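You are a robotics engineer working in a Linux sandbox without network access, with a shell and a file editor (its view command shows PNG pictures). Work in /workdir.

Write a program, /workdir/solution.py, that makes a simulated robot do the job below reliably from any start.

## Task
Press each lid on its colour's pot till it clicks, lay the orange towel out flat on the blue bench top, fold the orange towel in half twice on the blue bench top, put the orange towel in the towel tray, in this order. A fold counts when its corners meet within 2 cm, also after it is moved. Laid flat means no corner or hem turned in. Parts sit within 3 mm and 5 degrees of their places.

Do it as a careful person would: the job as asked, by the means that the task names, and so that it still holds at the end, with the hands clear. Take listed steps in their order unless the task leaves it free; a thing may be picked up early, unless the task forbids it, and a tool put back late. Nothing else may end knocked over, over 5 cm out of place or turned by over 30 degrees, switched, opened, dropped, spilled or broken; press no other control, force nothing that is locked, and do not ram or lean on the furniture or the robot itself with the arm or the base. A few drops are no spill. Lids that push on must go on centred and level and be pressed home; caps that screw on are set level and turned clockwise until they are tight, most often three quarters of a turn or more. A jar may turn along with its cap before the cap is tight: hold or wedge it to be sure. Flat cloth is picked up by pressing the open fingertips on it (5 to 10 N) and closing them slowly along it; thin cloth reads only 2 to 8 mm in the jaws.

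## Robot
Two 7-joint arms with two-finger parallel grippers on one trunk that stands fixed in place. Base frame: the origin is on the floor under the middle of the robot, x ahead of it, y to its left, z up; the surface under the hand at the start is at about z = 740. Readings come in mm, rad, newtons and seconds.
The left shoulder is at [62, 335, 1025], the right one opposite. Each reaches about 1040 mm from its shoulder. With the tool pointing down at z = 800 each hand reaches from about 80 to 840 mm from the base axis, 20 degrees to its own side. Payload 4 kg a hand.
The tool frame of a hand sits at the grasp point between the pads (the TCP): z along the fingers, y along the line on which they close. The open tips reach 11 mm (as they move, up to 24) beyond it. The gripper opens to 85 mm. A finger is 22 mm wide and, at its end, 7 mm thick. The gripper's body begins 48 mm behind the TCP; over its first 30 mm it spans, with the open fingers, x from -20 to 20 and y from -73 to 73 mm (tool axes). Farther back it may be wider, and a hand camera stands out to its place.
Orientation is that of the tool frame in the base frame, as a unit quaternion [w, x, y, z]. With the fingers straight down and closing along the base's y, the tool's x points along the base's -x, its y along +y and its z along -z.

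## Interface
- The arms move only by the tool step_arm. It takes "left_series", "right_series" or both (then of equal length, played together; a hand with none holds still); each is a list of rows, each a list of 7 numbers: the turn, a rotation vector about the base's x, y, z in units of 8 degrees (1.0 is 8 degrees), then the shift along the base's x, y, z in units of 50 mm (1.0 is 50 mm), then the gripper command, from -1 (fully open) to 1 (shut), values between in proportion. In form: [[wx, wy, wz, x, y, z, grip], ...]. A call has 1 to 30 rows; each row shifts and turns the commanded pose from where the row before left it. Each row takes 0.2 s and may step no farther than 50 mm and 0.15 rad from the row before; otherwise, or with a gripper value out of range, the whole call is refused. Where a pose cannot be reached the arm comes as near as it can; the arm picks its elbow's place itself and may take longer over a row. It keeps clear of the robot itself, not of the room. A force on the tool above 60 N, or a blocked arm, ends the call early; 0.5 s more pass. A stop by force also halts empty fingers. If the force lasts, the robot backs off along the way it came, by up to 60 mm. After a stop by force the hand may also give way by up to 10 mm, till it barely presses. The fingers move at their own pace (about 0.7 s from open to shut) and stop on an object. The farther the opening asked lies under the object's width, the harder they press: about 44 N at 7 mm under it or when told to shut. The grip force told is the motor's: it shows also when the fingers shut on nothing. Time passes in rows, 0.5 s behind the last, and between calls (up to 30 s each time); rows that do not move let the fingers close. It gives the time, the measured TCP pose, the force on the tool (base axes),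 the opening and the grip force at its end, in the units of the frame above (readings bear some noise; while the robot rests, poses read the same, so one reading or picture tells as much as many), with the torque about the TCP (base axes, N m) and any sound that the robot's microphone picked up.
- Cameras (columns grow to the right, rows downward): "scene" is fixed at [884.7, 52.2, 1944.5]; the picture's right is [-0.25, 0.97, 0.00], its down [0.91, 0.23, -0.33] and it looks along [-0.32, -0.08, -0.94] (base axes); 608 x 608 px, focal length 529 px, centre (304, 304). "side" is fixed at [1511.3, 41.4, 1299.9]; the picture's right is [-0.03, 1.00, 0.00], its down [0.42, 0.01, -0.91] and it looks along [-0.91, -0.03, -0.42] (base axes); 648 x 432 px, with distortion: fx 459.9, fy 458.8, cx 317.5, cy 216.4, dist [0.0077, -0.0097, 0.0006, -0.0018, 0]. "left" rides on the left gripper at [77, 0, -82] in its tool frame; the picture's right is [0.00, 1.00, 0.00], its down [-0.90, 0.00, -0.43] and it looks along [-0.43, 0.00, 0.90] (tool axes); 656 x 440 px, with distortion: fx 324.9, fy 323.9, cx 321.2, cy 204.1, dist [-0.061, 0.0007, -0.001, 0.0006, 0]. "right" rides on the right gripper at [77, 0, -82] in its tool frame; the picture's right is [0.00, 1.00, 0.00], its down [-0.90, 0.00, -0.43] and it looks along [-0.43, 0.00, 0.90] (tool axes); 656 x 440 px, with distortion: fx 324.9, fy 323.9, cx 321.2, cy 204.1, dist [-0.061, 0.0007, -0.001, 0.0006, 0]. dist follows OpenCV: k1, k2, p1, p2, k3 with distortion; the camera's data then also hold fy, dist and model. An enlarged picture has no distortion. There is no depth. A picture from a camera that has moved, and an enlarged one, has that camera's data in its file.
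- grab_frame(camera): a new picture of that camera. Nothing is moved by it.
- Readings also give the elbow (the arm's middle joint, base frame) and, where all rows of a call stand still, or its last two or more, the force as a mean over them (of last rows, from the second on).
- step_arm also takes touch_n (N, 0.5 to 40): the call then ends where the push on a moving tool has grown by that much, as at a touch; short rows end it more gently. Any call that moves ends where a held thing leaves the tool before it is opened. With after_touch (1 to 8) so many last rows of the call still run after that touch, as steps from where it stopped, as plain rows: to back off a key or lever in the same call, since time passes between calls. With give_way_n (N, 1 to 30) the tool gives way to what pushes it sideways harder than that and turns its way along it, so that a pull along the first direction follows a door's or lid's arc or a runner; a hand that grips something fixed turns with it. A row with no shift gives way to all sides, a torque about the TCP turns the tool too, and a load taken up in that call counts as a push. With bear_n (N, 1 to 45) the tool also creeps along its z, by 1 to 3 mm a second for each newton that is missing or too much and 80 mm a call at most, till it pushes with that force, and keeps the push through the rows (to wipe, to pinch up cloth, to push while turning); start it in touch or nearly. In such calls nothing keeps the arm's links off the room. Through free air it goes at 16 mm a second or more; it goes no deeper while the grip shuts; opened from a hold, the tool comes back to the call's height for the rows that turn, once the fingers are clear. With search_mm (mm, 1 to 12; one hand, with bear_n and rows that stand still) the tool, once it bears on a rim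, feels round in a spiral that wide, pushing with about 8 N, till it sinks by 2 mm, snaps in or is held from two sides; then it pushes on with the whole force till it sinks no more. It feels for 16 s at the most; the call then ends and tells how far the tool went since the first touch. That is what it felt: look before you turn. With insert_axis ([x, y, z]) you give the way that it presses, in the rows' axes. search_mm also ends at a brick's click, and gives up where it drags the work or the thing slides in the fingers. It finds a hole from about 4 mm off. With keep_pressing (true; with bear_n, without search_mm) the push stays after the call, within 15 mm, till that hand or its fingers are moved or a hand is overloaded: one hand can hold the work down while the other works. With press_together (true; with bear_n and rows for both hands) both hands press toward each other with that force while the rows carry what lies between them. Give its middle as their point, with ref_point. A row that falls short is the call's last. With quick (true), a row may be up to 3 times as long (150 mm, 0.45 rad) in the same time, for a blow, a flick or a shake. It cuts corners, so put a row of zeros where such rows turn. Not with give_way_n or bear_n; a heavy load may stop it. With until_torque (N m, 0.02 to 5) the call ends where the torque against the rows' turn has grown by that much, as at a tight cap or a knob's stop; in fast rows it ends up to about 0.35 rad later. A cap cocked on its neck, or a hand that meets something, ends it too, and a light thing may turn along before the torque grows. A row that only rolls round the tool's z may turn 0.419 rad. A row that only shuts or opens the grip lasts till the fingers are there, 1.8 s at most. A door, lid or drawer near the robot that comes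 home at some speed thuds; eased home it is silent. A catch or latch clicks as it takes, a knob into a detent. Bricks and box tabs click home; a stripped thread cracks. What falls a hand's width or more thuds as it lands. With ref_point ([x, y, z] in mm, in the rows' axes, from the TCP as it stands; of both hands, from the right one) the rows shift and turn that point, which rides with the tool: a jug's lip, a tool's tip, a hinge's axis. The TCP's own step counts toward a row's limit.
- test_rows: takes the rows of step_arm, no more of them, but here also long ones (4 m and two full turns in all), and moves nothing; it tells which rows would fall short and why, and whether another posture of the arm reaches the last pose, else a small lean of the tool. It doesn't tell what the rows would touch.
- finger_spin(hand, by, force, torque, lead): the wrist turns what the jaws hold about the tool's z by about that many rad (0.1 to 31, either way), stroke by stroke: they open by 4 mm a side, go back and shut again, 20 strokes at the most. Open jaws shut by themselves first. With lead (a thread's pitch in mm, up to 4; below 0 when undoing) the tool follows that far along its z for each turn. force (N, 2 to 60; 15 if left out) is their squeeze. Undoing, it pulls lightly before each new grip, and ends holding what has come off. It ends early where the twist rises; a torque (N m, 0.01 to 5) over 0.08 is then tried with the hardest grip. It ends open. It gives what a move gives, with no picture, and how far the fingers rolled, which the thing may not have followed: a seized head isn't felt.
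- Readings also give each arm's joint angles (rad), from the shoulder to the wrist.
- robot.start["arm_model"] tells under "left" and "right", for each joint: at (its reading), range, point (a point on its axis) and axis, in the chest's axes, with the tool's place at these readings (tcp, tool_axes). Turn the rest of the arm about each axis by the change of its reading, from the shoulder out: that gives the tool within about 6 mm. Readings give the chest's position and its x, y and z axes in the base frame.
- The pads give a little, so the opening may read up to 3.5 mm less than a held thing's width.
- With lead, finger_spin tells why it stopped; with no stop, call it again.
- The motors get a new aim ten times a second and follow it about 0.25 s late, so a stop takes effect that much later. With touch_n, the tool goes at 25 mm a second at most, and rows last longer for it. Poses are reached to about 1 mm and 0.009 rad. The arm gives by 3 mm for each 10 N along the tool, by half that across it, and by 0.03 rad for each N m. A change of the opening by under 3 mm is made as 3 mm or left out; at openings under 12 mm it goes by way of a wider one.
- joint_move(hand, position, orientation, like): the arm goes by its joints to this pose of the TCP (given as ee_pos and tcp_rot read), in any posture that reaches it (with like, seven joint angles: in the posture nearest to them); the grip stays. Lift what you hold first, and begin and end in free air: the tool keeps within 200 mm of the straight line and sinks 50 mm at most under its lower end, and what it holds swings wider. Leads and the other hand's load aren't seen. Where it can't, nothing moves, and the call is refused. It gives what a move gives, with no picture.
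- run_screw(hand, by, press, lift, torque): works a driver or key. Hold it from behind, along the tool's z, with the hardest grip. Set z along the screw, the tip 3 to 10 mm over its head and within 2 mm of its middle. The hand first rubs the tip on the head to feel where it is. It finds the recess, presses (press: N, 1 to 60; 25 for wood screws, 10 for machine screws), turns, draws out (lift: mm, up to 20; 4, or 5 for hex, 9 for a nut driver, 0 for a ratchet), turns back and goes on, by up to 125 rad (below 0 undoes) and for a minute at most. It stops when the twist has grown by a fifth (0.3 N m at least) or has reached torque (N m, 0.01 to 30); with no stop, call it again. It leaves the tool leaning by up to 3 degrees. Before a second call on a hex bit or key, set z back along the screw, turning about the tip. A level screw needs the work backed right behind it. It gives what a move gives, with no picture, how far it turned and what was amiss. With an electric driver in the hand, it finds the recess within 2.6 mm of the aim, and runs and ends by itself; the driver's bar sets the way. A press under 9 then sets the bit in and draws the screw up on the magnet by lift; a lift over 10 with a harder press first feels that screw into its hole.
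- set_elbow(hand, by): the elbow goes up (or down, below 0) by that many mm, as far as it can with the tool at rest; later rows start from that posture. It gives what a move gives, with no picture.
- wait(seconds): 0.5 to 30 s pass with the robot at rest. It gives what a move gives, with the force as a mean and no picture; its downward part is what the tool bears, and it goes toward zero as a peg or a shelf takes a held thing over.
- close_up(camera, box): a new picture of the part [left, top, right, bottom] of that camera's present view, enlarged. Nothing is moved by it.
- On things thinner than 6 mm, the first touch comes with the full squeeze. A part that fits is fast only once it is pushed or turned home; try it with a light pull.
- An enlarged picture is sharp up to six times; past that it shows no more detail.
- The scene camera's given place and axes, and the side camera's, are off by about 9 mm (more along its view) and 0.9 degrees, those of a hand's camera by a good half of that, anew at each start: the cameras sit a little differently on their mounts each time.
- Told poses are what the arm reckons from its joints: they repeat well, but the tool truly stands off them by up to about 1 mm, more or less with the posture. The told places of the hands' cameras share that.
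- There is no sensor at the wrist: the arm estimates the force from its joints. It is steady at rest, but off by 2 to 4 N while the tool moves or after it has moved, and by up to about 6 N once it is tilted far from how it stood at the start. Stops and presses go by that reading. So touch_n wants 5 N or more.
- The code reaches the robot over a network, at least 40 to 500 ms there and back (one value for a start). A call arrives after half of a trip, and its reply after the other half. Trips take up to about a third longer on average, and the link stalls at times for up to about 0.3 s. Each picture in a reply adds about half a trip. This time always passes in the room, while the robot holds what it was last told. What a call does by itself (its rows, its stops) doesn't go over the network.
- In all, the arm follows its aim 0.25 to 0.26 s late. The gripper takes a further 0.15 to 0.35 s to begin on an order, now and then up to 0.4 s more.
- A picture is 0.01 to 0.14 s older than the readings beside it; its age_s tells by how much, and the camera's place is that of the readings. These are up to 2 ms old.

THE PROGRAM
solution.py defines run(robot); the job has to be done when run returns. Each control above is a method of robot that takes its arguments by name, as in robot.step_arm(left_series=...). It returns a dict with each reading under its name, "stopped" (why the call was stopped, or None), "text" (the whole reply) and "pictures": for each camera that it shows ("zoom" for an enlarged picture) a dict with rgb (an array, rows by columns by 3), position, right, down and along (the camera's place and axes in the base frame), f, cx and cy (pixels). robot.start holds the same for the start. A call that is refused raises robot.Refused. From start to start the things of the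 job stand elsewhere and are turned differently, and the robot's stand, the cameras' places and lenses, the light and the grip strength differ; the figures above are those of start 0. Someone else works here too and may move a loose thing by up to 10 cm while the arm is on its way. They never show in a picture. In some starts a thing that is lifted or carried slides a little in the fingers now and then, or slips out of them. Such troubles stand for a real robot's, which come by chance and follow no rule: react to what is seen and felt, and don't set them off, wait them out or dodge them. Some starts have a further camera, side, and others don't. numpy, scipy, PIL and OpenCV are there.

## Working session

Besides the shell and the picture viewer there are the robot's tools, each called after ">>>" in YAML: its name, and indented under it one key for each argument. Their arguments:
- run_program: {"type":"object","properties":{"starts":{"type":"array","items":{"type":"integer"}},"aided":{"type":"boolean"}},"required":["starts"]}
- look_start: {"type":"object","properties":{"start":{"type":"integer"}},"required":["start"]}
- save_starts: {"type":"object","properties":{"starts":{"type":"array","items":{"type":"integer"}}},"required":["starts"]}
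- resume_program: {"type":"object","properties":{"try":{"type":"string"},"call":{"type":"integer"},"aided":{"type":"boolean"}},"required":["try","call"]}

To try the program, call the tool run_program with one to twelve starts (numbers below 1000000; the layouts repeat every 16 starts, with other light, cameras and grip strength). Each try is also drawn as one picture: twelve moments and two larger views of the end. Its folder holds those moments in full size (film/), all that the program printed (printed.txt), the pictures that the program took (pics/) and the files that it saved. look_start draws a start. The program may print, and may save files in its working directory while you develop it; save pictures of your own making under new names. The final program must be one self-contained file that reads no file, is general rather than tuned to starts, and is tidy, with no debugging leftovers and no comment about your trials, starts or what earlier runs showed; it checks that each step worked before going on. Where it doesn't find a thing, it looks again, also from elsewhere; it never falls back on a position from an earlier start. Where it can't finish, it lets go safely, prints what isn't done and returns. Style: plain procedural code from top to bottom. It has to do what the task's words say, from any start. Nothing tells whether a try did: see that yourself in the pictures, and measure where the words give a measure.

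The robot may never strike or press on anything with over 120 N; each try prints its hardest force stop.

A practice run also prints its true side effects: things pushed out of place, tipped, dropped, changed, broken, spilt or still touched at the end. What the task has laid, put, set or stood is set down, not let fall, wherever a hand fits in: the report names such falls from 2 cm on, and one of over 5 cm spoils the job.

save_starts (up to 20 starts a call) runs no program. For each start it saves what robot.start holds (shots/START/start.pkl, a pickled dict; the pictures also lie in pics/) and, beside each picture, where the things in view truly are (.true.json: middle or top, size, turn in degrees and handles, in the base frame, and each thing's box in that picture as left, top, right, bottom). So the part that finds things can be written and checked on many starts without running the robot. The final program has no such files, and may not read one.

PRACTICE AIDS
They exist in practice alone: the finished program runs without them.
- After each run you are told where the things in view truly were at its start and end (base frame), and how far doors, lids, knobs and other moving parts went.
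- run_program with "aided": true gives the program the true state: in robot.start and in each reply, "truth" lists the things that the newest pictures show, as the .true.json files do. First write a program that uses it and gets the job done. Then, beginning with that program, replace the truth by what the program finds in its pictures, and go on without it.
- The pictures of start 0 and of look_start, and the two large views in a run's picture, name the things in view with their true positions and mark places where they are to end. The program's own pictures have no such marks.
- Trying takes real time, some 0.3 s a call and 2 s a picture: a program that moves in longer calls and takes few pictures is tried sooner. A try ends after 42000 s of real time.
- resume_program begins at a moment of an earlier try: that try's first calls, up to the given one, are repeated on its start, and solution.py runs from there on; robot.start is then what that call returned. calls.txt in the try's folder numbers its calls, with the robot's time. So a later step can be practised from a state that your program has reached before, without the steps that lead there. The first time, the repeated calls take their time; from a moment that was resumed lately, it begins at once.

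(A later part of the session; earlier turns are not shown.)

View /workdir/v/a.png

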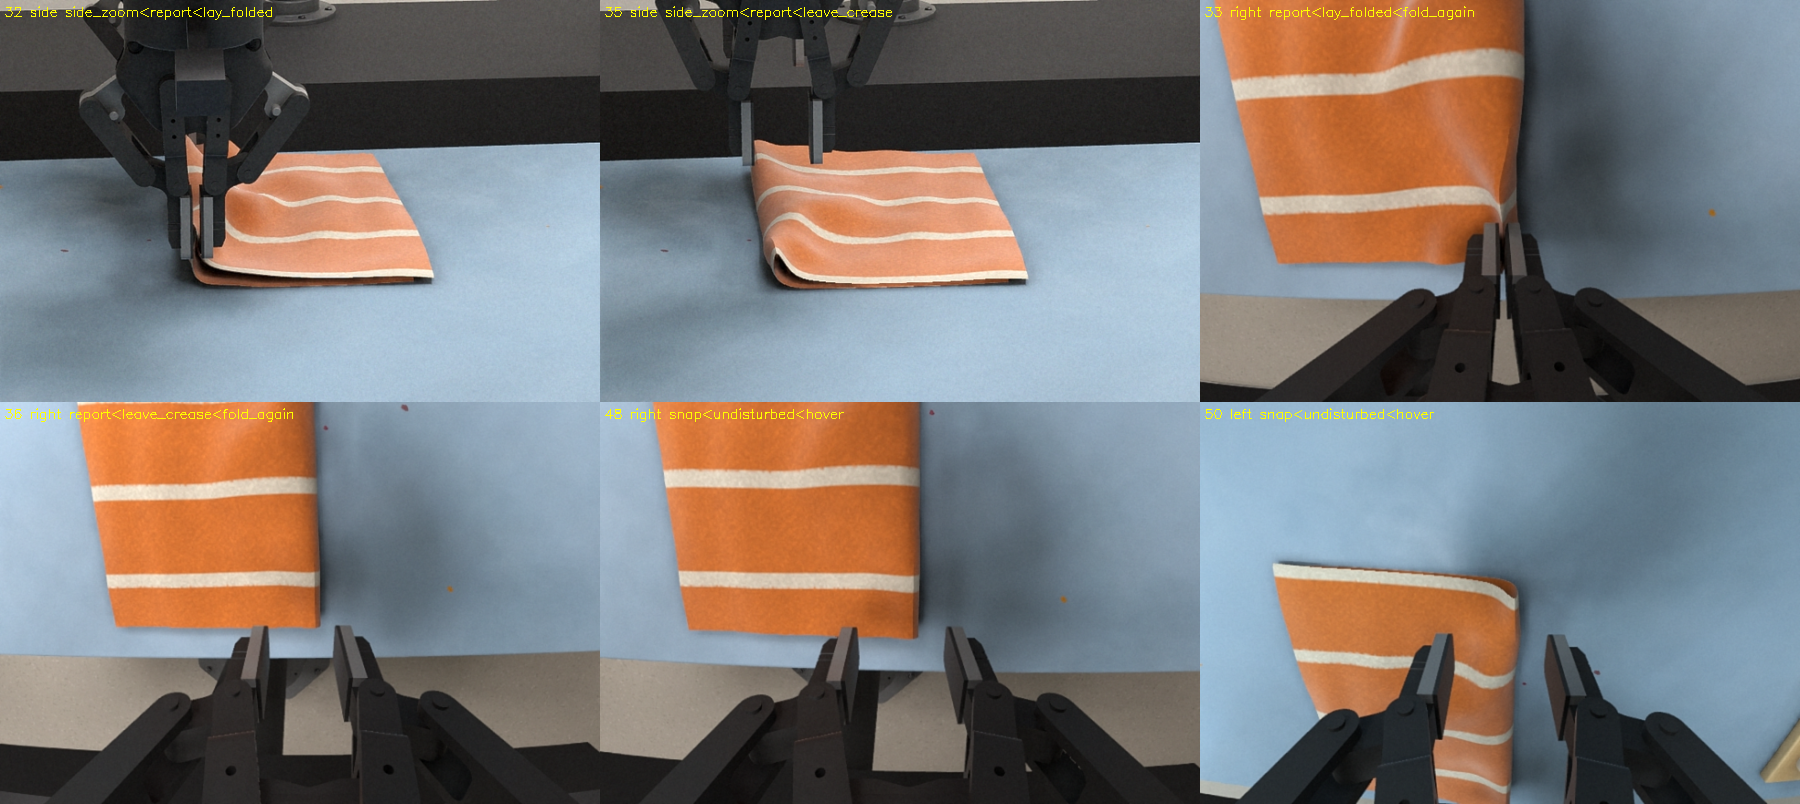

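```bash
cd /workdir && for r in 046 050 052; do echo "== $r"; awk '/REPORT laid/ && !s {s=1; print prev2; print prev1} s' runs/${r}_start105/trace.txt | grep -E '^##|^     [lr] |^[0-9]+ step (grip|work|ease|touch|carry|put_in|leave)' | grep -v 'undist' | sed 's/ q=.*//' | cut -c1-170 | awk '/^[0-9]+ step/{h=$0; next} {if(h){print h; h=""} print}' | head -75; done
```

```text
== 046
## REPORT laid hems 5 26 sides 19 4 diag 7 23 top 777.0 open 0.24 [[360, 21, 4], [364, 24, 4], [364, 27, 6], [357, 2, 3]]
48 step leave_crease<fold_again left_=6 right=6 t=506.8 real=954
     l [556.2, -114.2, 838.4] F=[-0.3, 0.2, -0.7] w=29.5 g=0.0
     r [369.8, -114.1, 840.8] F=[0.2, 2.0, -3.2] w=30.2 g=0.1
## REPORT released hems 5 27 sides 20 5 diag 7 23 top 761.0 open 0.26 [[360, 19, 4], [365, 21, 4], [364, 25, 6], [357, -1, 3]]
     r [392.4, -555.3, 999.4] F=[-0.4, 1.3, -2.3] w=85.3 g=0.1
     l [464.4, 22.3, 1035.2] F=[-1.3, 1.4, 0.1] w=85.3 g=0.1
     l [464.9, 22.1, 1035.4] F=[-1.3, 0.7, -0.4] w=85.3 g=0.0
## REPORT overview hems 5 27 sides 20 5 diag 7 23 top 761.0 open 0.26 [[360, 19, 4], [365, 21, 4], [364, 25, 6], [357, -1, 3]]
## STAGE fold2
     l [549.0, 416.2, 1152.5] F=[-0.6, 0.0, 0.9] w=85.3 g=0.0
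     l [549.0, 416.0, 1152.4] F=[-0.7, -0.1, 0.9] w=85.3 g=0.0
## tray [592. 329.] -5 [300. 240.]
## shape [466. -53.] 0 [209.3 147.3] [9.1 3.2] [2.2 6.4 1.1 2.4] 1.5
     r [371.2, -116.8, 816.0] F=[-0.6, 1.9, -3.9] w=40.3 g=0.1
     l [559.8, -116.6, 814.5] F=[-0.4, -1.4, 0.9] w=40.3 g=0.1
     r [371.7, -117.7, 815.9] F=[-1.3, 1.4, -4.0] w=40.3 g=0.1
     l [560.0, -116.5, 815.1] F=[-0.5, -1.5, 1.1] w=40.3 g=0.0
65 step grip_crease<put_in_tray left_=5 right=5 t=531.3 real=1014
     l [559.5, -116.5, 769.6] F=[-0.2, -1.0, 0.5] w=40.3 g=0.1
     r [372.1, -116.3, 771.0] F=[1.3, 1.0, -1.4] w=40.3 g=0.1
66 step grip_crease<put_in_tray left_=7 right=7 t=539.7 real=1128
     l [559.8, -116.6, 771.0] F=[-0.6, -0.2, 0.5] w=3.6 g=31.9
     r [372.1, -116.1, 773.4] F=[0.9, 0.7, 0.3] w=4.0 g=31.9
67 step ease_up<grip_crease<put_in_tray left_=6 right=6 t=541.5 real=1159
     l [560.3, -116.0, 785.4] F=[0.1, 0.1, 0.2] w=3.6 g=31.7
     r [372.1, -115.9, 786.1] F=[0.3, 2.6, -2.9] w=4.0 g=31.4
## pinched right [ 376. -116.] w 4.0 g 31.4 lean 10 twist -180
## pinched left [ 560. -116.] w 3.6 g 31.7 lean 0 twist 0
68 step carry<hoist<lay_in_tray left_=2 right=2 t=542.5 real=1177
     l [560.2, -116.0, 805.4] F=[-0.7, 0.4, 0.3] w=3.6 g=32.5
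     r [372.3, -115.7, 806.7] F=[0.8, 2.5, -3.6] w=4.0 g=32.2
69 step carry<hoist<lay_in_tray left_=23 right=23 t=547.8 real=1269
     l [691.8, 412.8, 950.3] F=[-0.5, -0.8, 0.0] w=3.6 g=31.6
     r [500.5, 416.1, 952.3] F=[1.3, 1.5, -3.7] w=3.6 g=31.8
## REPORT hanging hems 7 15 sides 16 7 diag 9 14 top 943.0 open 0.07 [[488, 439, 55], [495, 441, 56], [493, 443, 62], [499, 429, 62]]
71 step carry<lay_in_tray<put_in_tray left_=5 right=5 t=550.4 real=1312
     l [691.6, 413.4, 899.1] F=[-0.5, -0.1, 0.7] w=3.6 g=32.1
     r [501.7, 416.4, 901.3] F=[1.2, 1.9, -3.7] w=3.6 g=31.6
72 step carry<lay_in_tray<put_in_tray left_=15 right=15 t=554.0 real=1370
     l [679.3, 260.5, 787.5] F=[0.6, -0.8, 0.8] w=3.6 g=31.4
     r [492.0, 275.8, 791.3] F=[0.7, 0.3, -1.3] w=3.6 g=31.6
## REPORT laid hems 8 32 sides 28 4 diag 7 32 top 777.0 open 0.24 [[490, 407, 22], [497, 411, 21], [496, 410, 25], [495, 380, 15]]
75 step leave_crease<lay_in_tray<put_in_tray left_=6 right=6 t=556.9 real=1399
     l [678.9, 252.5, 843.4] F=[-0.1, -1.3, 0.8] w=30.2 g=0.1
     r [490.7, 267.0, 843.3] F=[0.8, 1.7, -3.4] w=29.5 g=0.2
## REPORT released hems 7 32 sides 28 4 diag 8 31 top 763.0 open 0.26 [[490, 405, 20], [496, 409, 19], [496, 409, 23], [495, 378, 15]]
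     l [679.2, 252.5, 954.6] F=[-0.2, -1.0, 0.6] w=30.2 g=0.0
     r [471.1, 262.5, 952.4] F=[0.1, 1.7, -3.2] w=29.5 g=0.0
     r [391.6, -555.7, 999.4] F=[-0.5, 1.3, -3.5] w=85.3 g=0.0
     l [592.7, 407.4, 1033.4] F=[-0.8, -0.7, 0.6] w=85.3 g=0.1
     l [592.8, 407.7, 1033.1] F=[-0.6, -0.4, 0.2] w=85.3 g=0.1
## REPORT overview hems 7 32 sides 28 4 diag 8 31 top 763.0 open 0.26 [[490, 405, 20], [496, 409, 19], [496, 409, 23], [495, 378, 15]]
## shape [590. 325.] -5 [213.2 147.8] [8.5 0.7] [1.  3.5 2.2 1.1] 1.6
## STAGE tray
== 050
## REPORT laid hems 5 21 sides 19 5 diag 3 23 top 778.0 open 0.24 [[350, 19, 3], [354, 22, 3], [349, 21, 5], [349, 0, 2]]
34 step leave_crease<fold_again left_=6 right=6 t=479.1 real=575
     l [557.8, -113.8, 838.0] F=[0.6, 0.2, -0.3] w=30.2 g=0.0
     r [368.1, -114.6, 840.6] F=[0.3, 1.4, -1.9] w=30.2 g=0.1
## REPORT released hems 5 20 sides 18 6 diag 4 22 top 764.0 open 0.26 [[351, 20, 3], [355, 23, 3], [350, 22, 6], [349, 2, 2]]
     r [391.1, -554.7, 999.8] F=[0.0, 2.0, -1.0] w=85.3 g=0.0
     l [464.5, 21.9, 1035.5] F=[-0.8, -1.3, 0.4] w=85.3 g=0.1
     l [464.6, 22.1, 1035.7] F=[-0.6, -1.4, 0.8] w=85.3 g=0.1
## REPORT overview hems 5 20 sides 18 6 diag 4 22 top 764.0 open 0.26 [[351, 20, 3], [355, 23, 3], [350, 22, 6], [349, 2, 2]]
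## STAGE fold2
     l [550.1, 415.9, 1152.3] F=[-1.5, -0.8, 0.4] w=85.3 g=0.1
     l [550.1, 416.0, 1152.2] F=[-1.6, -0.7, 0.3] w=85.3 g=0.1
## tray [592. 329.] -5 [300. 240.]
## shape [455. -51.] 2 [207.7 146.1] [6.3 6.1] [3.6 2.5 1.7 2.5] 1.8
     r [364.3, -116.9, 816.3] F=[-1.7, 0.9, -2.8] w=40.3 g=0.0
     l [551.3, -110.3, 815.2] F=[-1.1, -0.1, 0.3] w=40.3 g=0.1
     r [364.5, -117.4, 816.5] F=[-1.8, 0.7, -2.1] w=40.3 g=0.1
     l [551.4, -110.3, 815.3] F=[-1.1, -0.2, 0.2] w=40.3 g=0.3
51 step grip_crease<put_in_tray left_=5 right=5 t=504.2 real=645
     l [552.1, -110.7, 769.7] F=[-0.2, 0.0, 1.1] w=40.3 g=0.1
     r [363.3, -116.6, 770.4] F=[-0.3, 1.2, -3.7] w=40.3 g=0.0
52 step grip_crease<put_in_tray left_=7 right=7 t=517.8 real=800
     l [552.2, -110.6, 771.4] F=[0.1, 0.3, 1.7] w=4.0 g=31.0
     r [363.8, -116.5, 772.1] F=[-0.4, 0.4, -3.2] w=2.5 g=28.0
53 step ease_up<grip_crease<put_in_tray left_=6 right=6 t=519.6 real=824
     l [552.2, -110.9, 784.9] F=[-0.5, -0.1, 0.0] w=3.6 g=30.4
     r [364.1, -115.9, 786.3] F=[0.3, -0.2, -3.3] w=2.5 g=28.5
## pinched right [ 368. -117.] w 2.5 g 28.5 lean 10 twist -180
## pinched left [ 552. -111.] w 3.6 g 30.4 lean 0 twist 0
54 step ease_down<grip_crease<put_in_tray left_=4 right=4 t=521.1 real=846
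     l [552.0, -111.2, 771.4] F=[-0.8, -0.5, 1.9] w=3.6 g=30.4
     r [364.1, -116.4, 772.4] F=[1.0, 1.4, -1.5] w=2.5 g=28.5
     l [551.9, -111.1, 771.3] F=[-0.8, -0.2, 1.2] w=39.6 g=0.0
     r [364.0, -116.4, 772.4] F=[1.0, 1.5, -1.6] w=40.3 g=0.1
     l [552.0, -111.4, 821.3] F=[-1.2, -0.3, -0.6] w=39.6 g=0.1
     r [355.2, -116.2, 821.1] F=[0.7, 1.9, -4.1] w=40.3 g=0.0
     r [392.1, -555.1, 999.9] F=[0.8, 1.6, -1.6] w=85.3 g=0.0
     l [454.0, 28.3, 1034.9] F=[-0.8, -0.5, -0.9] w=85.3 g=0.0
     l [454.7, 28.6, 1034.6] F=[-1.2, -0.8, -0.8] w=85.3 g=0.0
## REPORT overview hems 5 14 sides 18 11 diag 7 22 top 762.0 open 0.26 [[353, 24, 3], [357, 27, 4], [350, 19, 7], [351, 6, 2]]
## shape [455. -50.] 1 [207.9 148.2] [ 7.8 13.7] [2.2 5.9 1.2 2.8] 1.8
     r [363.2, -116.9, 816.5] F=[2.1, 2.2, -1.6] w=40.3 g=0.1
     l [551.5, -114.3, 814.6] F=[0.4, 0.5, 0.8] w=40.7 g=0.1
     r [363.4, -117.0, 816.3] F=[2.3, 1.9, -1.7] w=40.3 g=0.0
     l [550.4, -114.6, 814.3] F=[0.7, 0.5, 0.4] w=40.7 g=0.1
68 step grip_crease<put_in_tray left_=5 right=5 t=545.8 real=920
     l [551.1, -112.9, 769.6] F=[0.1, -0.3, 1.0] w=40.7 g=0.0
     r [362.9, -116.5, 771.4] F=[-0.6, 1.3, -0.7] w=40.3 g=0.1
69 step grip_crease<put_in_tray left_=7 right=7 t=553.7 real=1007
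     l [551.8, -112.8, 771.8] F=[-0.3, -0.2, 0.1] w=3.6 g=31.3
     r [363.4, -116.5, 772.6] F=[-0.1, 0.7, -0.8] w=2.2 g=32.0
70 step ease_up<grip_crease<put_in_tray left_=6 right=6 t=555.5 real=1038
     l [551.4, -112.6, 785.9] F=[-0.6, -0.7, 0.2] w=3.6 g=31.8
     r [363.9, -115.9, 787.0] F=[-1.2, 1.0, -2.8] w=2.2 g=31.7
## pinched right [ 367. -116.] w 2.2 g 31.7 lean 10 twist 180
## pinched left [ 551. -113.] w 3.6 g 31.8 lean 0 twist 0
71 step ease_down<grip_crease<put_in_tray left_=4 right=4 t=556.9 real=1060
     l [551.7, -113.1, 771.1] F=[-0.5, 0.1, 1.4] w=3.6 g=31.6
     r [363.5, -115.6, 772.8] F=[-0.3, 1.4, -2.6] w=2.2 g=32.0
     l [551.7, -113.1, 771.1] F=[-0.5, 0.2, 1.3] w=40.7 g=0.3
     r [363.4, -115.7, 772.8] F=[-0.2, 1.5, -2.6] w=40.0 g=0.0
     l [552.0, -112.2, 821.2] F=[-1.4, 0.3, 0.9] w=40.7 g=0.0
     r [355.6, -115.7, 821.8] F=[-0.9, 2.5, -2.2] w=40.0 g=0.1
     r [391.3, -555.8, 1000.1] F=[-1.6, 2.5, -2.5] w=85.3 g=0.0
     l [456.5, 28.5, 1035.5] F=[-0.9, -0.4, 0.3] w=85.3 g=0.0
     l [456.6, 28.1, 1035.1] F=[-0.8, -0.5, 0.1] w=85.3 g=0.1
## REPORT overview hems 5 12 sides 18 12 diag 9 21 top 761.0 open 0.26 [[354, 26, 3], [358, 28, 4], [350, 19, 7], [351, 8, 2]]
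## shape [456. -51.] 0 [208.4 149.2] [ 7.  14.8] [2.3 7.  0.5 1.9] 1.7
     r [362.0, -115.2, 816.0] F=[2.0, 2.7, -1.7] w=40.3 g=0.1
     l [550.8, -114.3, 814.2] F=[-0.5, 0.5, 0.1] w=40.7 g=0.1
     r [363.0, -114.8, 816.2] F=[0.7, 3.8, -1.3] w=40.3 g=0.0
     l [550.9, -114.3, 814.6] F=[-0.4, 0.2, 0.5] w=40.7 g=0.0
85 step grip_crease<put_in_tray left_=5 right=5 t=579.3 real=1137
     l [550.2, -114.5, 769.4] F=[-0.3, -0.3, 1.3] w=40.7 g=0.0
     r [361.9, -116.6, 771.5] F=[1.3, 2.7, -2.8] w=40.3 g=0.0
== 052
## REPORT laid hems 5 19 sides 18 7 diag 3 21 top 778.0 open 0.24 [[351, 20, 3], [356, 22, 3], [349, 21, 5], [350, 2, 2]]
34 step leave_crease<fold_again left_=6 right=6 t=478.8 real=542
     l [556.5, -114.6, 838.1] F=[-0.7, -0.3, -0.2] w=29.9 g=0.0
     r [367.5, -115.0, 841.0] F=[-0.2, 1.6, -2.6] w=30.2 g=0.0
## REPORT released hems 6 19 sides 17 8 diag 4 21 top 763.0 open 0.26 [[351, 19, 3], [356, 22, 3], [349, 21, 6], [349, 2, 2]]
     r [391.9, -554.7, 999.1] F=[-1.1, 1.4, -2.1] w=85.3 g=0.0
     l [465.2, 21.5, 1035.9] F=[-0.7, -0.9, 0.1] w=85.3 g=0.0
     l [465.4, 21.1, 1035.6] F=[-0.8, -1.1, 0.4] w=85.3 g=0.1
## REPORT overview hems 6 19 sides 17 8 diag 4 21 top 763.0 open 0.26 [[351, 19, 3], [356, 22, 3], [349, 21, 6], [349, 2, 2]]
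## STAGE fold2
     l [549.5, 415.8, 1153.1] F=[-1.5, 0.1, -0.3] w=85.3 g=0.0
     l [549.3, 417.1, 1153.0] F=[-1.8, -0.3, -0.4] w=85.3 g=0.2
## tray [592. 329.] -5 [301. 240.]
## shape [454. -51.] 2 [207.7 145.3] [5.9 6.7] [3.1 2.1 1.9 2.3] 2.0
     r [361.6, -125.9, 807.6] F=[0.4, 1.9, -2.3] w=40.3 g=0.1
     l [552.9, -123.2, 806.4] F=[-0.5, -0.3, 2.0] w=40.0 g=0.2
     r [362.4, -126.3, 807.2] F=[0.1, 2.0, -1.7] w=40.3 g=0.1
     l [552.4, -121.2, 804.6] F=[-0.8, -0.2, 0.4] w=40.0 g=0.0
51 step touch_down<grip_crease<put_in_tray left_=2 right=2 t=502.7 real=593
     l [551.5, -121.1, 778.6] F=[-0.2, 0.1, 0.8] w=40.0 g=0.1
     r [361.7, -127.4, 780.0] F=[-0.9, 1.7, -1.7] w=40.3 g=0.0
52 step touch_down<grip_crease<put_in_tray left_=4 right=4 touch=6 t=504.3 real=611
     l [552.5, -121.0, 764.4] F=[-0.1, -0.1, 1.1] w=40.0 g=0.5
     r [362.5, -126.5, 766.0] F=[-0.5, 1.2, -1.6] w=40.3 g=0.5
## REPORT down hems 5 19 sides 18 7 diag 3 21 top 760.0 open 0.26 [[351, 20, 3], [356, 22, 3], [350, 21, 6], [349, 2, 2]]
54 step work_fingers<grip_crease<put_in_tray left_=10 right=10 bear_=7 t=507.1 real=661
     l [551.9, -105.7, 767.1] F=[-0.5, -1.6, 8.3] w=6.5 g=13.2
     r [362.9, -108.5, 767.2] F=[-0.8, 0.1, 4.9] w=2.5 g=32.3
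55 step ease_up<grip_crease<put_in_tray left_=6 right=6 t=508.9 real=694
     l [551.6, -102.7, 775.5] F=[-0.4, 0.8, -0.8] w=4.0 g=32.2
     r [362.1, -108.9, 777.5] F=[-0.5, 1.4, -4.1] w=2.5 g=31.9
## pinched right [ 366. -127.] w 2.5 g 31.9 lean 11 twist 180
## pinched left [ 552. -121.] w 4.0 g 32.2 lean 4 twist 0
## REPORT eased hems 4 16 sides 18 9 diag 6 21 top 770.0 open 0.24 [[351, 27, 3], [355, 29, 3], [348, 24, 7], [349, 9, 2]]
57 step ease_down<grip_crease<put_in_tray left_=4 right=4 t=510.4 real=722
     l [551.9, -104.0, 767.6] F=[-1.8, 0.5, 8.6] w=4.0 g=31.9
     r [362.5, -108.8, 767.2] F=[-0.3, 0.6, 7.4] w=2.5 g=31.4
58 step grip_crease<put_in_tray left_=7 right=7 t=512.4 real=753
     l [552.7, -120.2, 763.8] F=[-1.8, 3.1, 5.0] w=40.3 g=0.8
     r [364.0, -125.1, 764.7] F=[-1.3, 2.7, 4.4] w=40.7 g=0.7
     l [552.3, -124.3, 809.9] F=[0.5, 1.1, -0.4] w=40.3 g=0.0
     r [354.7, -130.9, 811.4] F=[-0.8, 0.3, -2.1] w=40.3 g=0.1
     r [391.1, -555.3, 1000.3] F=[0.2, 1.3, -1.8] w=85.3 g=0.0
     l [454.5, 27.2, 1035.2] F=[-1.2, 0.1, -0.1] w=85.3 g=0.1
     l [454.9, 27.1, 1034.7] F=[-1.3, -0.1, -0.1] w=85.3 g=0.1
## REPORT overview hems 4 8 sides 17 22 diag 18 20 top 761.0 open 0.27 [[353, 36, 4], [357, 38, 4], [343, 21, 6], [350, 19, 2]]
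## shape [450. -43.] 0 [210.  152.4] [ 0.6 18.4] [ 2.9 11.8  4.8  0.5] 1.2
     r [355.0, -113.9, 805.9] F=[-0.5, 0.7, -1.7] w=40.0 g=0.0
     l [544.6, -113.7, 806.1] F=[0.0, -0.4, 0.1] w=40.3 g=0.0
     r [355.0, -114.4, 806.2] F=[-0.5, 0.0, -1.8] w=40.0 g=0.0
     l [544.7, -113.7, 804.8] F=[-0.4, -0.7, -0.4] w=40.3 g=0.1
71 step touch_down<grip_crease<put_in_tray left_=2 right=2 t=533.1 real=815
     l [545.1, -113.4, 778.7] F=[0.6, 0.0, 1.1] w=40.3 g=0.0
     r [354.9, -115.0, 780.2] F=[-1.4, -0.2, -3.8] w=40.0 g=0.1
72 step touch_down<grip_crease<put_in_tray left_=4 right=4 touch=6 t=534.8 real=825
     l [544.6, -113.7, 764.9] F=[-0.2, -0.3, 0.8] w=40.3 g=0.0
     r [355.4, -114.8, 765.7] F=[-1.2, 1.0, -1.6] w=40.0 g=0.3
## REPORT down hems 5 8 sides 17 23 diag 18 21 top 761.0 open 0.27 [[353, 36, 4], [357, 39, 4], [343, 21, 6], [350, 19, 2]]
74 step work_fingers<grip_crease<put_in_tray left_=10 right=10 bear_=7 t=537.6 real=867
     l [544.4, -98.5, 766.6] F=[-0.9, -1.2, 6.8] w=5.8 g=16.4
     r [356.6, -96.9, 767.7] F=[0.6, -0.1, 6.4] w=4.7 g=9.2
75 step ease_up<grip_crease<put_in_tray left_=6 right=6 t=539.4 real=901
     l [544.3, -95.5, 775.3] F=[-1.4, 1.4, 0.3] w=4.0 g=31.7
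     r [355.8, -97.1, 777.3] F=[0.1, 2.3, -3.2] w=4.3 g=8.3
## pinched right [ 359. -115.] w 4.3 g 8.3 lean 11 twist -180
## pinched left [ 545. -113.] w 4.0 g 31.7 lean 4 twist 0
## REPORT eased hems 4 9 sides 17 22 diag 19 20 top 772.0 open 0.25 [[346, 37, 4], [349, 39, 4], [336, 21, 6], [344, 20, 2]]
77 step carry<hoist<lay_folded left_=2 right=2 t=540.6 real=919
     l [544.2, -94.8, 795.3] F=[-1.6, 0.9, -0.2] w=4.0 g=31.8
     r [355.3, -97.1, 797.6] F=[1.0, 1.5, -3.5] w=4.3 g=8.7
78 step carry<hoist<lay_folded left_=22 right=22 t=545.7 real=983
     l [691.1, 406.2, 950.7] F=[-1.6, -0.1, 0.6] w=4.0 g=32.4
     r [499.7, 408.7, 953.0] F=[1.1, 2.0, -1.9] w=4.0 g=7.8
## REPORT hanging hems 4 23 sides 18 29 diag 30 16 top 948.0 open 0.06 [[488, 433, 61], [492, 433, 63], [481, 443, 88], [491, 426, 77]]
80 step carry<lay_folded<put_in_tray left_=6 right=6 t=547.7 real=1004
```

```bash
cd /workdir && sed -n 1,140p src_038/70_fold.py; for r in runs/0{29,3[0-9],4[0-9]}_start{1,105}; do [ -f $r/trace.txt ] && { echo "== $r"; grep -E '^## (REPORT (laid|released|hanging)|pinched|STAGE|LOST)' $r/trace.txt | tail -n 14 | cut -c4-150; }; done 2>/dev/null | head -150
```

```text
# ---------------------------------------------------------------- folding it and putting it away

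FOLDED_ONCE = np.array([TOWEL_WIDTH, TOWEL_LENGTH / 2])
FOLDED_TWICE = np.array([TOWEL_LENGTH / 2, TOWEL_WIDTH / 2])
FOLDED_DROP = TOWEL_WIDTH / 2 - 22   # how far the towel hangs down from a hold on its last crease
GRIP_MARGIN = 20.0                   # between a hold on a crease and the towel's edge
TOWEL_TIME = 850.0                   # seconds after which no fresh attempt at the towel is begun

# Two ways to leave a crease, as steps outward, upward and in the opening: tipping its ridge over, or letting it sink.
TIPPING = ((5, 0, 10), (10, 1, 20), (15, 2, 30), (22, 5, 30), (29, 9, 30), (34, 16, 30), (36, 32, 30), (36, 60, 30))
SINKING = ((3, 0, 10), (6, 1, 20), (8, 2, 30), (8, 10, 30), (8, 30, 30), (8, 55, 30))


def neatly_folded(shape, sizes):
    """Whether the layers lie on each other so well that they cover hardly more than one of them does."""
    excess = shape["sizes"] - sizes
    return -18 < excess.min() and excess.max() < 10 and max(*shape["ends"], *shape["gaps"]) < 13 and shape["stray"] < 4


def grips_along(middle, line, size):
    """A grip at either end of a line across the towel."""
    return {hand: (middle + SIDE[hand] * line * (size / 2 - GRIP_MARGIN), left_of(line), -SIDE[hand] * line)
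            for hand in HANDS}


def holds_all_layers():
    """The left hand holds where the first fold joins the layers; the right one, at the hems, needs them all."""
    return 1 < thickness("left") < 9 and 3.3 < thickness("right") < 9


def leave_crease(outward, steps):
    move(*[{hand: leant_out(hand, shifted(aim[hand], [*(way * outward), rise], opening)) for hand in HANDS}
           for way, rise, opening in steps])
    report('released')  #dev


def lay_folded(path, line):
    """Lifts the pinched crease till the halves hang together, and lays them out along a path."""
    span = held_line()[1]
    hoist(path[0][0], path[0][1] + 18, span, line)
    report('hanging')  #dev
    carry(both_holding(*path[0], span, line), {"rows": 3}, step=20)
    side_view()  #dev
    carry(*[both_holding(*station, span, line) for station in path[1:]], step=20)
    report('laid')  #dev


def fold_across(plan):
    """Folds the flat towel hem to hem, with the crease away from the robot; gives its plan."""
    for _ in range(3):
        shape = shape_of(plan)
        if not lies_flat(shape):
            break
        grips = grips_along(shape["centre"], left_of(shape["along"]), TOWEL_WIDTH)
        grips = {hand: (on_stripe(plan, place, closing), closing, lead) for hand, (place, closing, lead) in grips.items()}
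        if pinch(grips, 8, plan):
            crease = strip_place(max(232, 560 - state["near"]))
            lay_folded(laying_path(crease, heading(0), TOWEL_LENGTH / 2 - 8), 90)
            leave_crease(heading(0), TIPPING)
            return overview(430, crease - [100, 0])
        plan = overview()
    raise Lost


def pinch_both_layers(grips, plan):
    """Pinches up a ridge, then takes it again lower down to get the lower layer too; tells whether it has both."""
    if not pinch(grips, 10, plan):
        return False
    set_opening(HANDS, PINCH_OPENING + 4)
    move(pressing_poses(grips, PINCH_OPENING + 4), step=5, touch_n=6)
    work_fingers(HANDS, 0, 7)
    ease_up(grips)
    if holds_all_layers():
        return True
    undo_pinch(HANDS, 2 * PINCH_OPENING)
    return False


def fold_again(plan):
    """Folds the doubled towel side to side, with the crease to the right; gives its plan."""
    for _ in range(4):
        shape = shape_of(plan)
        if not neatly_folded(shape, FOLDED_ONCE):
            break
        line = left_of(shape["along"]) * np.sign(left_of(shape["along"])[0])
        if pinch_both_layers(grips_along(shape["centre"], line, FOLDED_ONCE[1]), plan):
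            crease = np.array([shape["centre"][0], state["middle"] - 20])
            lay_folded(laying_path(crease, heading(-90), FOLDED_DROP, 20), 0)
            leave_crease(heading(-90), SINKING)
            return overview(400, crease + [0, 50])
        plan = overview(430, shape["centre"])
    raise Lost


def grip_crease(grips, plan):
    """Takes the roll that the last crease makes by its faces, without pressing; tells whether it has all layers."""
    poses = {hand: shifted(at, [0, 0, 9]) for hand, at in pressing_poses(grips, PINCH_OPENING).items()}
    if not hover(poses, plan):
        return False
    move(poses, step=10)
    move(*finger_rows(HANDS, 0, 8), {"rows": 2})
    ease_up(grips)
    if holds_all_layers():
        return True
    ease_down(HANDS)
    let_go(HANDS, PINCH_OPENING)
    return False


def lay_in_tray():
    """Lowers the hanging towel just inside the tray's left wall, and lays it out across from there."""
    centre, along, _ = state["tray"]
    span, line, across = held_line()[1], angle_of(along), left_of(along)
    hoist(centre + 92 * across, FOLDED_DROP + 62, span, line)
    report('hanging')  #dev
    carry({"rows": 2}, both_holding(centre + 92 * across, FOLDED_DROP + 10, span, line), step=20)
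    side_view()  #dev
    stations = ((42, FOLDED_DROP - 14), (15, FOLDED_DROP - 34), (-18, 64), (-38, 36), (-60, 24))
    carry(*[both_holding(centre + way * across, height, span, line) for way, height in stations], step=15)
    report('laid')  #dev
    leave_crease(-across, SINKING)
    move({hand: leant_out(hand, shifted(aim[hand], -110 * tool_axes(aim[hand])[:, 2])) for hand in HANDS})


def put_in_tray(plan):
    """Takes the folded towel by its last crease into the tray, and checks that it lies there as neatly."""
    find_tray([state["tray"][0]] + tray_spots())
    for _ in range(4):
        shape = shape_of(plan)
        if not neatly_folded(shape, FOLDED_TWICE):
            break
        crease = shape["centre"] - (shape["sizes"][1] / 2 - 10) * left_of(shape["along"])
        if grip_crease(grips_along(crease, shape["along"], FOLDED_TWICE[0]), plan):
            lay_in_tray()
            shape = shape_of(overview(400, state["tray"][0]))
            if neatly_folded(shape, FOLDED_TWICE) and max(outside("tray", corner) for corner in shape["corners"]) < 0:
                return
            break
== runs/029_start1
== runs/030_start1
== runs/031_start1
pinched left [582.  76.] w 10.4 g 32.9 lean 8 twist 180
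pinched right [451. -36.] w 3.6 g 36.6 lean 24 twist -180
== runs/032_start1
pinched left [584.  74.] w 7.2 g 15.6 lean 8 twist -180
pinched right [453. -38.] w 4.9 g 10.4 lean 24 twist -180
REPORT hanging hems 31 35 sides 14 41 diag 44 19 top 913.0 open 0.08 [[626, -95, 45], [623, -126, 41], [613, -109, 5], [621, -107, 39]]
REPORT laid hems 30 35 sides 20 37 diag 55 20 top 763.0 open 0.25 [[632, 32, 4], [621, 10, 22], [615, -20, 1], [627, 13, 3]]
pinched left [616. 147.] w 5.2 g 37.1 lean 0 twist 0
pinched right [443. 159.] w 2.0 g 36.5 lean 12 twist 180
== runs/033_start1
== runs/034_start1
pinched left [588.  70.] w 7.2 g 16.0 lean 6 twist 180
pinched right [455. -41.] w 3.6 g 36.6 lean 24 twist 180
REPORT hanging hems 27 40 sides 13 43 diag 47 16 top 920.0 open 0.07 [[625, -113, 35], [607, -133, 35], [591, -110, 3], [618, -123, 30]]
REPORT laid hems 26 41 sides 13 41 diag 52 15 top 779.0 open 0.24 [[631, 4, 5], [614, -5, 22], [600, -37, 1], [624, -5, 11]]
pinched left [614. 117.] w 2.0 g 37.2 lean 0 twist 0
pinched right [443. 144.] w 3.2 g 36.9 lean 12 twist -180
== runs/035_start1
== runs/036_start1
== runs/037_start1
REPORT hanging hems 29 3 sides 11 23 diag 11 23 top 943.0 open 0.07 [[643, 494, 50], [635, 468, 59], [646, 484, 47], [648, 484, 49]]
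REPORT laid hems 40 12 sides 3 30 diag 11 40 top 773.0 open 0.25 [[652, 482, 7], [625, 453, 6], [642, 478, 5], [654, 481, 5]]
== runs/038_start105
pinched left [ 540. -120.] w 2.9 g 3.3 lean 0 twist -178
REPORT laid hems 290 272 sides 403 399 diag 494 485 top 767.0 open 0.89 [[663, -224, 5], [660, 66, 1], [261, 63, 0], [261, -209, -9]]
STAGE flat
pinched left [554.  37.] w 2.9 g 7.3 lean 4 twist -180
pinched right [ 553. -217.] w 2.5 g 31.7 lean 4 twist 180
REPORT hanging hems 288 286 sides 13 8 diag 295 279 top 985.0 open 0.07 [[233, -233, 27], [232, 55, 27], [228, 62, 28], [225, -224, 31]]
REPORT laid hems 294 292 sides 8 6 diag 300 286 top 760.0 open 0.49 [[360, -238, 1], [358, 56, 1], [358, 62, 3], [358, -230, 3]]
REPORT released hems 294 292 sides 8 6 diag 300 286 top 752.0 open 0.5 [[364, -238, 1], [362, 56, 1], [361, 62, 3], [362, -230, 3]]
STAGE fold1
pinched left [551. -87.] w 4.0 g 32.2 lean 0 twist 0
pinched right [378. -88.] w 2.9 g 5.5 lean 12 twist -180
pinched left [551. -87.] w 4.0 g 31.7 lean 0 twist 0
pinched right [378. -88.] w 2.9 g 31.7 lean 12 twist -180
LOST [' "solution.py", line 1517, in see_to_towel\n    plan = fold_again(plan)\n  ', ' "solution.py", line 1456, in fold_again\n    raise Lost\n<ru
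== runs/039_start105
pinched right [360. -88.] w 2.2 g 31.7 lean 20 twist 180
== runs/040_start105
pinched right [366. -88.] w 4.0 g 32.0 lean 20 twist -180
== runs/041_start105
pinched right [360. -88.] w 4.7 g 11.6 lean 15 twist -180
== runs/042_start105
pinched right [360. -88.] w 4.3 g 31.3 lean 20 twist 180
== runs/043_start105
pinched right [360. -88.] w 2.9 g 3.9 lean 20 twist -180
== runs/044_start105
pinched right [360. -88.] w 4.3 g 5.1 lean 12 twist -180
== runs/045_start105
pinched right [360. -84.] w 2.5 g 31.3 lean 28 twist -180
== runs/046_start105
pinched right [372. -88.] w 2.9 g 31.7 lean 10 twist -180
pinched left [558. -88.] w 3.6 g 31.9 lean 0 twist 0
pinched right [374. -89.] w 3.6 g 32.1 lean 10 twist 180
pinched left [558. -90.] w 3.6 g 31.6 lean 0 twist 0
REPORT hanging hems 14 23 sides 15 6 diag 19 19 top 907.0 open 0.08 [[361, 124, 17], [367, 136, 19], [370, 141, 19], [371, 120, 28]]
REPORT laid hems 5 26 sides 19 4 diag 7 23 top 777.0 open 0.24 [[360, 21, 4], [364, 24, 4], [364, 27, 6], [357, 2, 3]]
REPORT released hems 5 27 sides 20 5 diag 7 23 top 761.0 open 0.26 [[360, 19, 4], [365, 21, 4], [364, 25, 6], [357, -1, 3]]
STAGE fold2
pinched right [ 376. -116.] w 4.0 g 31.4 lean 10 twist -180
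pinched left [ 560. -116.] w 3.6 g 31.7 lean 0 twist 0
REPORT hanging hems 7 15 sides 16 7 diag 9 14 top 943.0 open 0.07 [[488, 439, 55], [495, 441, 56], [493, 443, 62], [499, 429, 62]]
REPORT laid hems 8 32 sides 28 4 diag 7 32 top 777.0 open 0.24 [[490, 407, 22], [497, 411, 21], [496, 410, 25], [495, 380, 15]]
REPORT released hems 7 32 sides 28 4 diag 8 31 top 763.0 open 0.26 [[490, 405, 20], [496, 409, 19], [496, 409, 23], [495, 378, 15]]
STAGE tray
== runs/047_start105
pinched right [373. -88.] w 2.5 g 31.3 lean 10 twist -180
pinched left [558. -88.] w 4.7 g 7.2 lean 0 twist 0
== runs/048_start105
pinched right [372. -84.] w 2.5 g 31.8 lean 20 twist 180
pinched left [558. -84.] w 4.7 g 6.9 lean 0 twist 0
pinched right [374. -84.] w 4.0 g 32.3 lean 20 twist 180
pinched left [558. -84.] w 6.1 g 11.8 lean 0 twist 0
== runs/049_start105
pinched right [372. -88.] w 2.9 g 31.7 lean 10 twist -180
LOST
```

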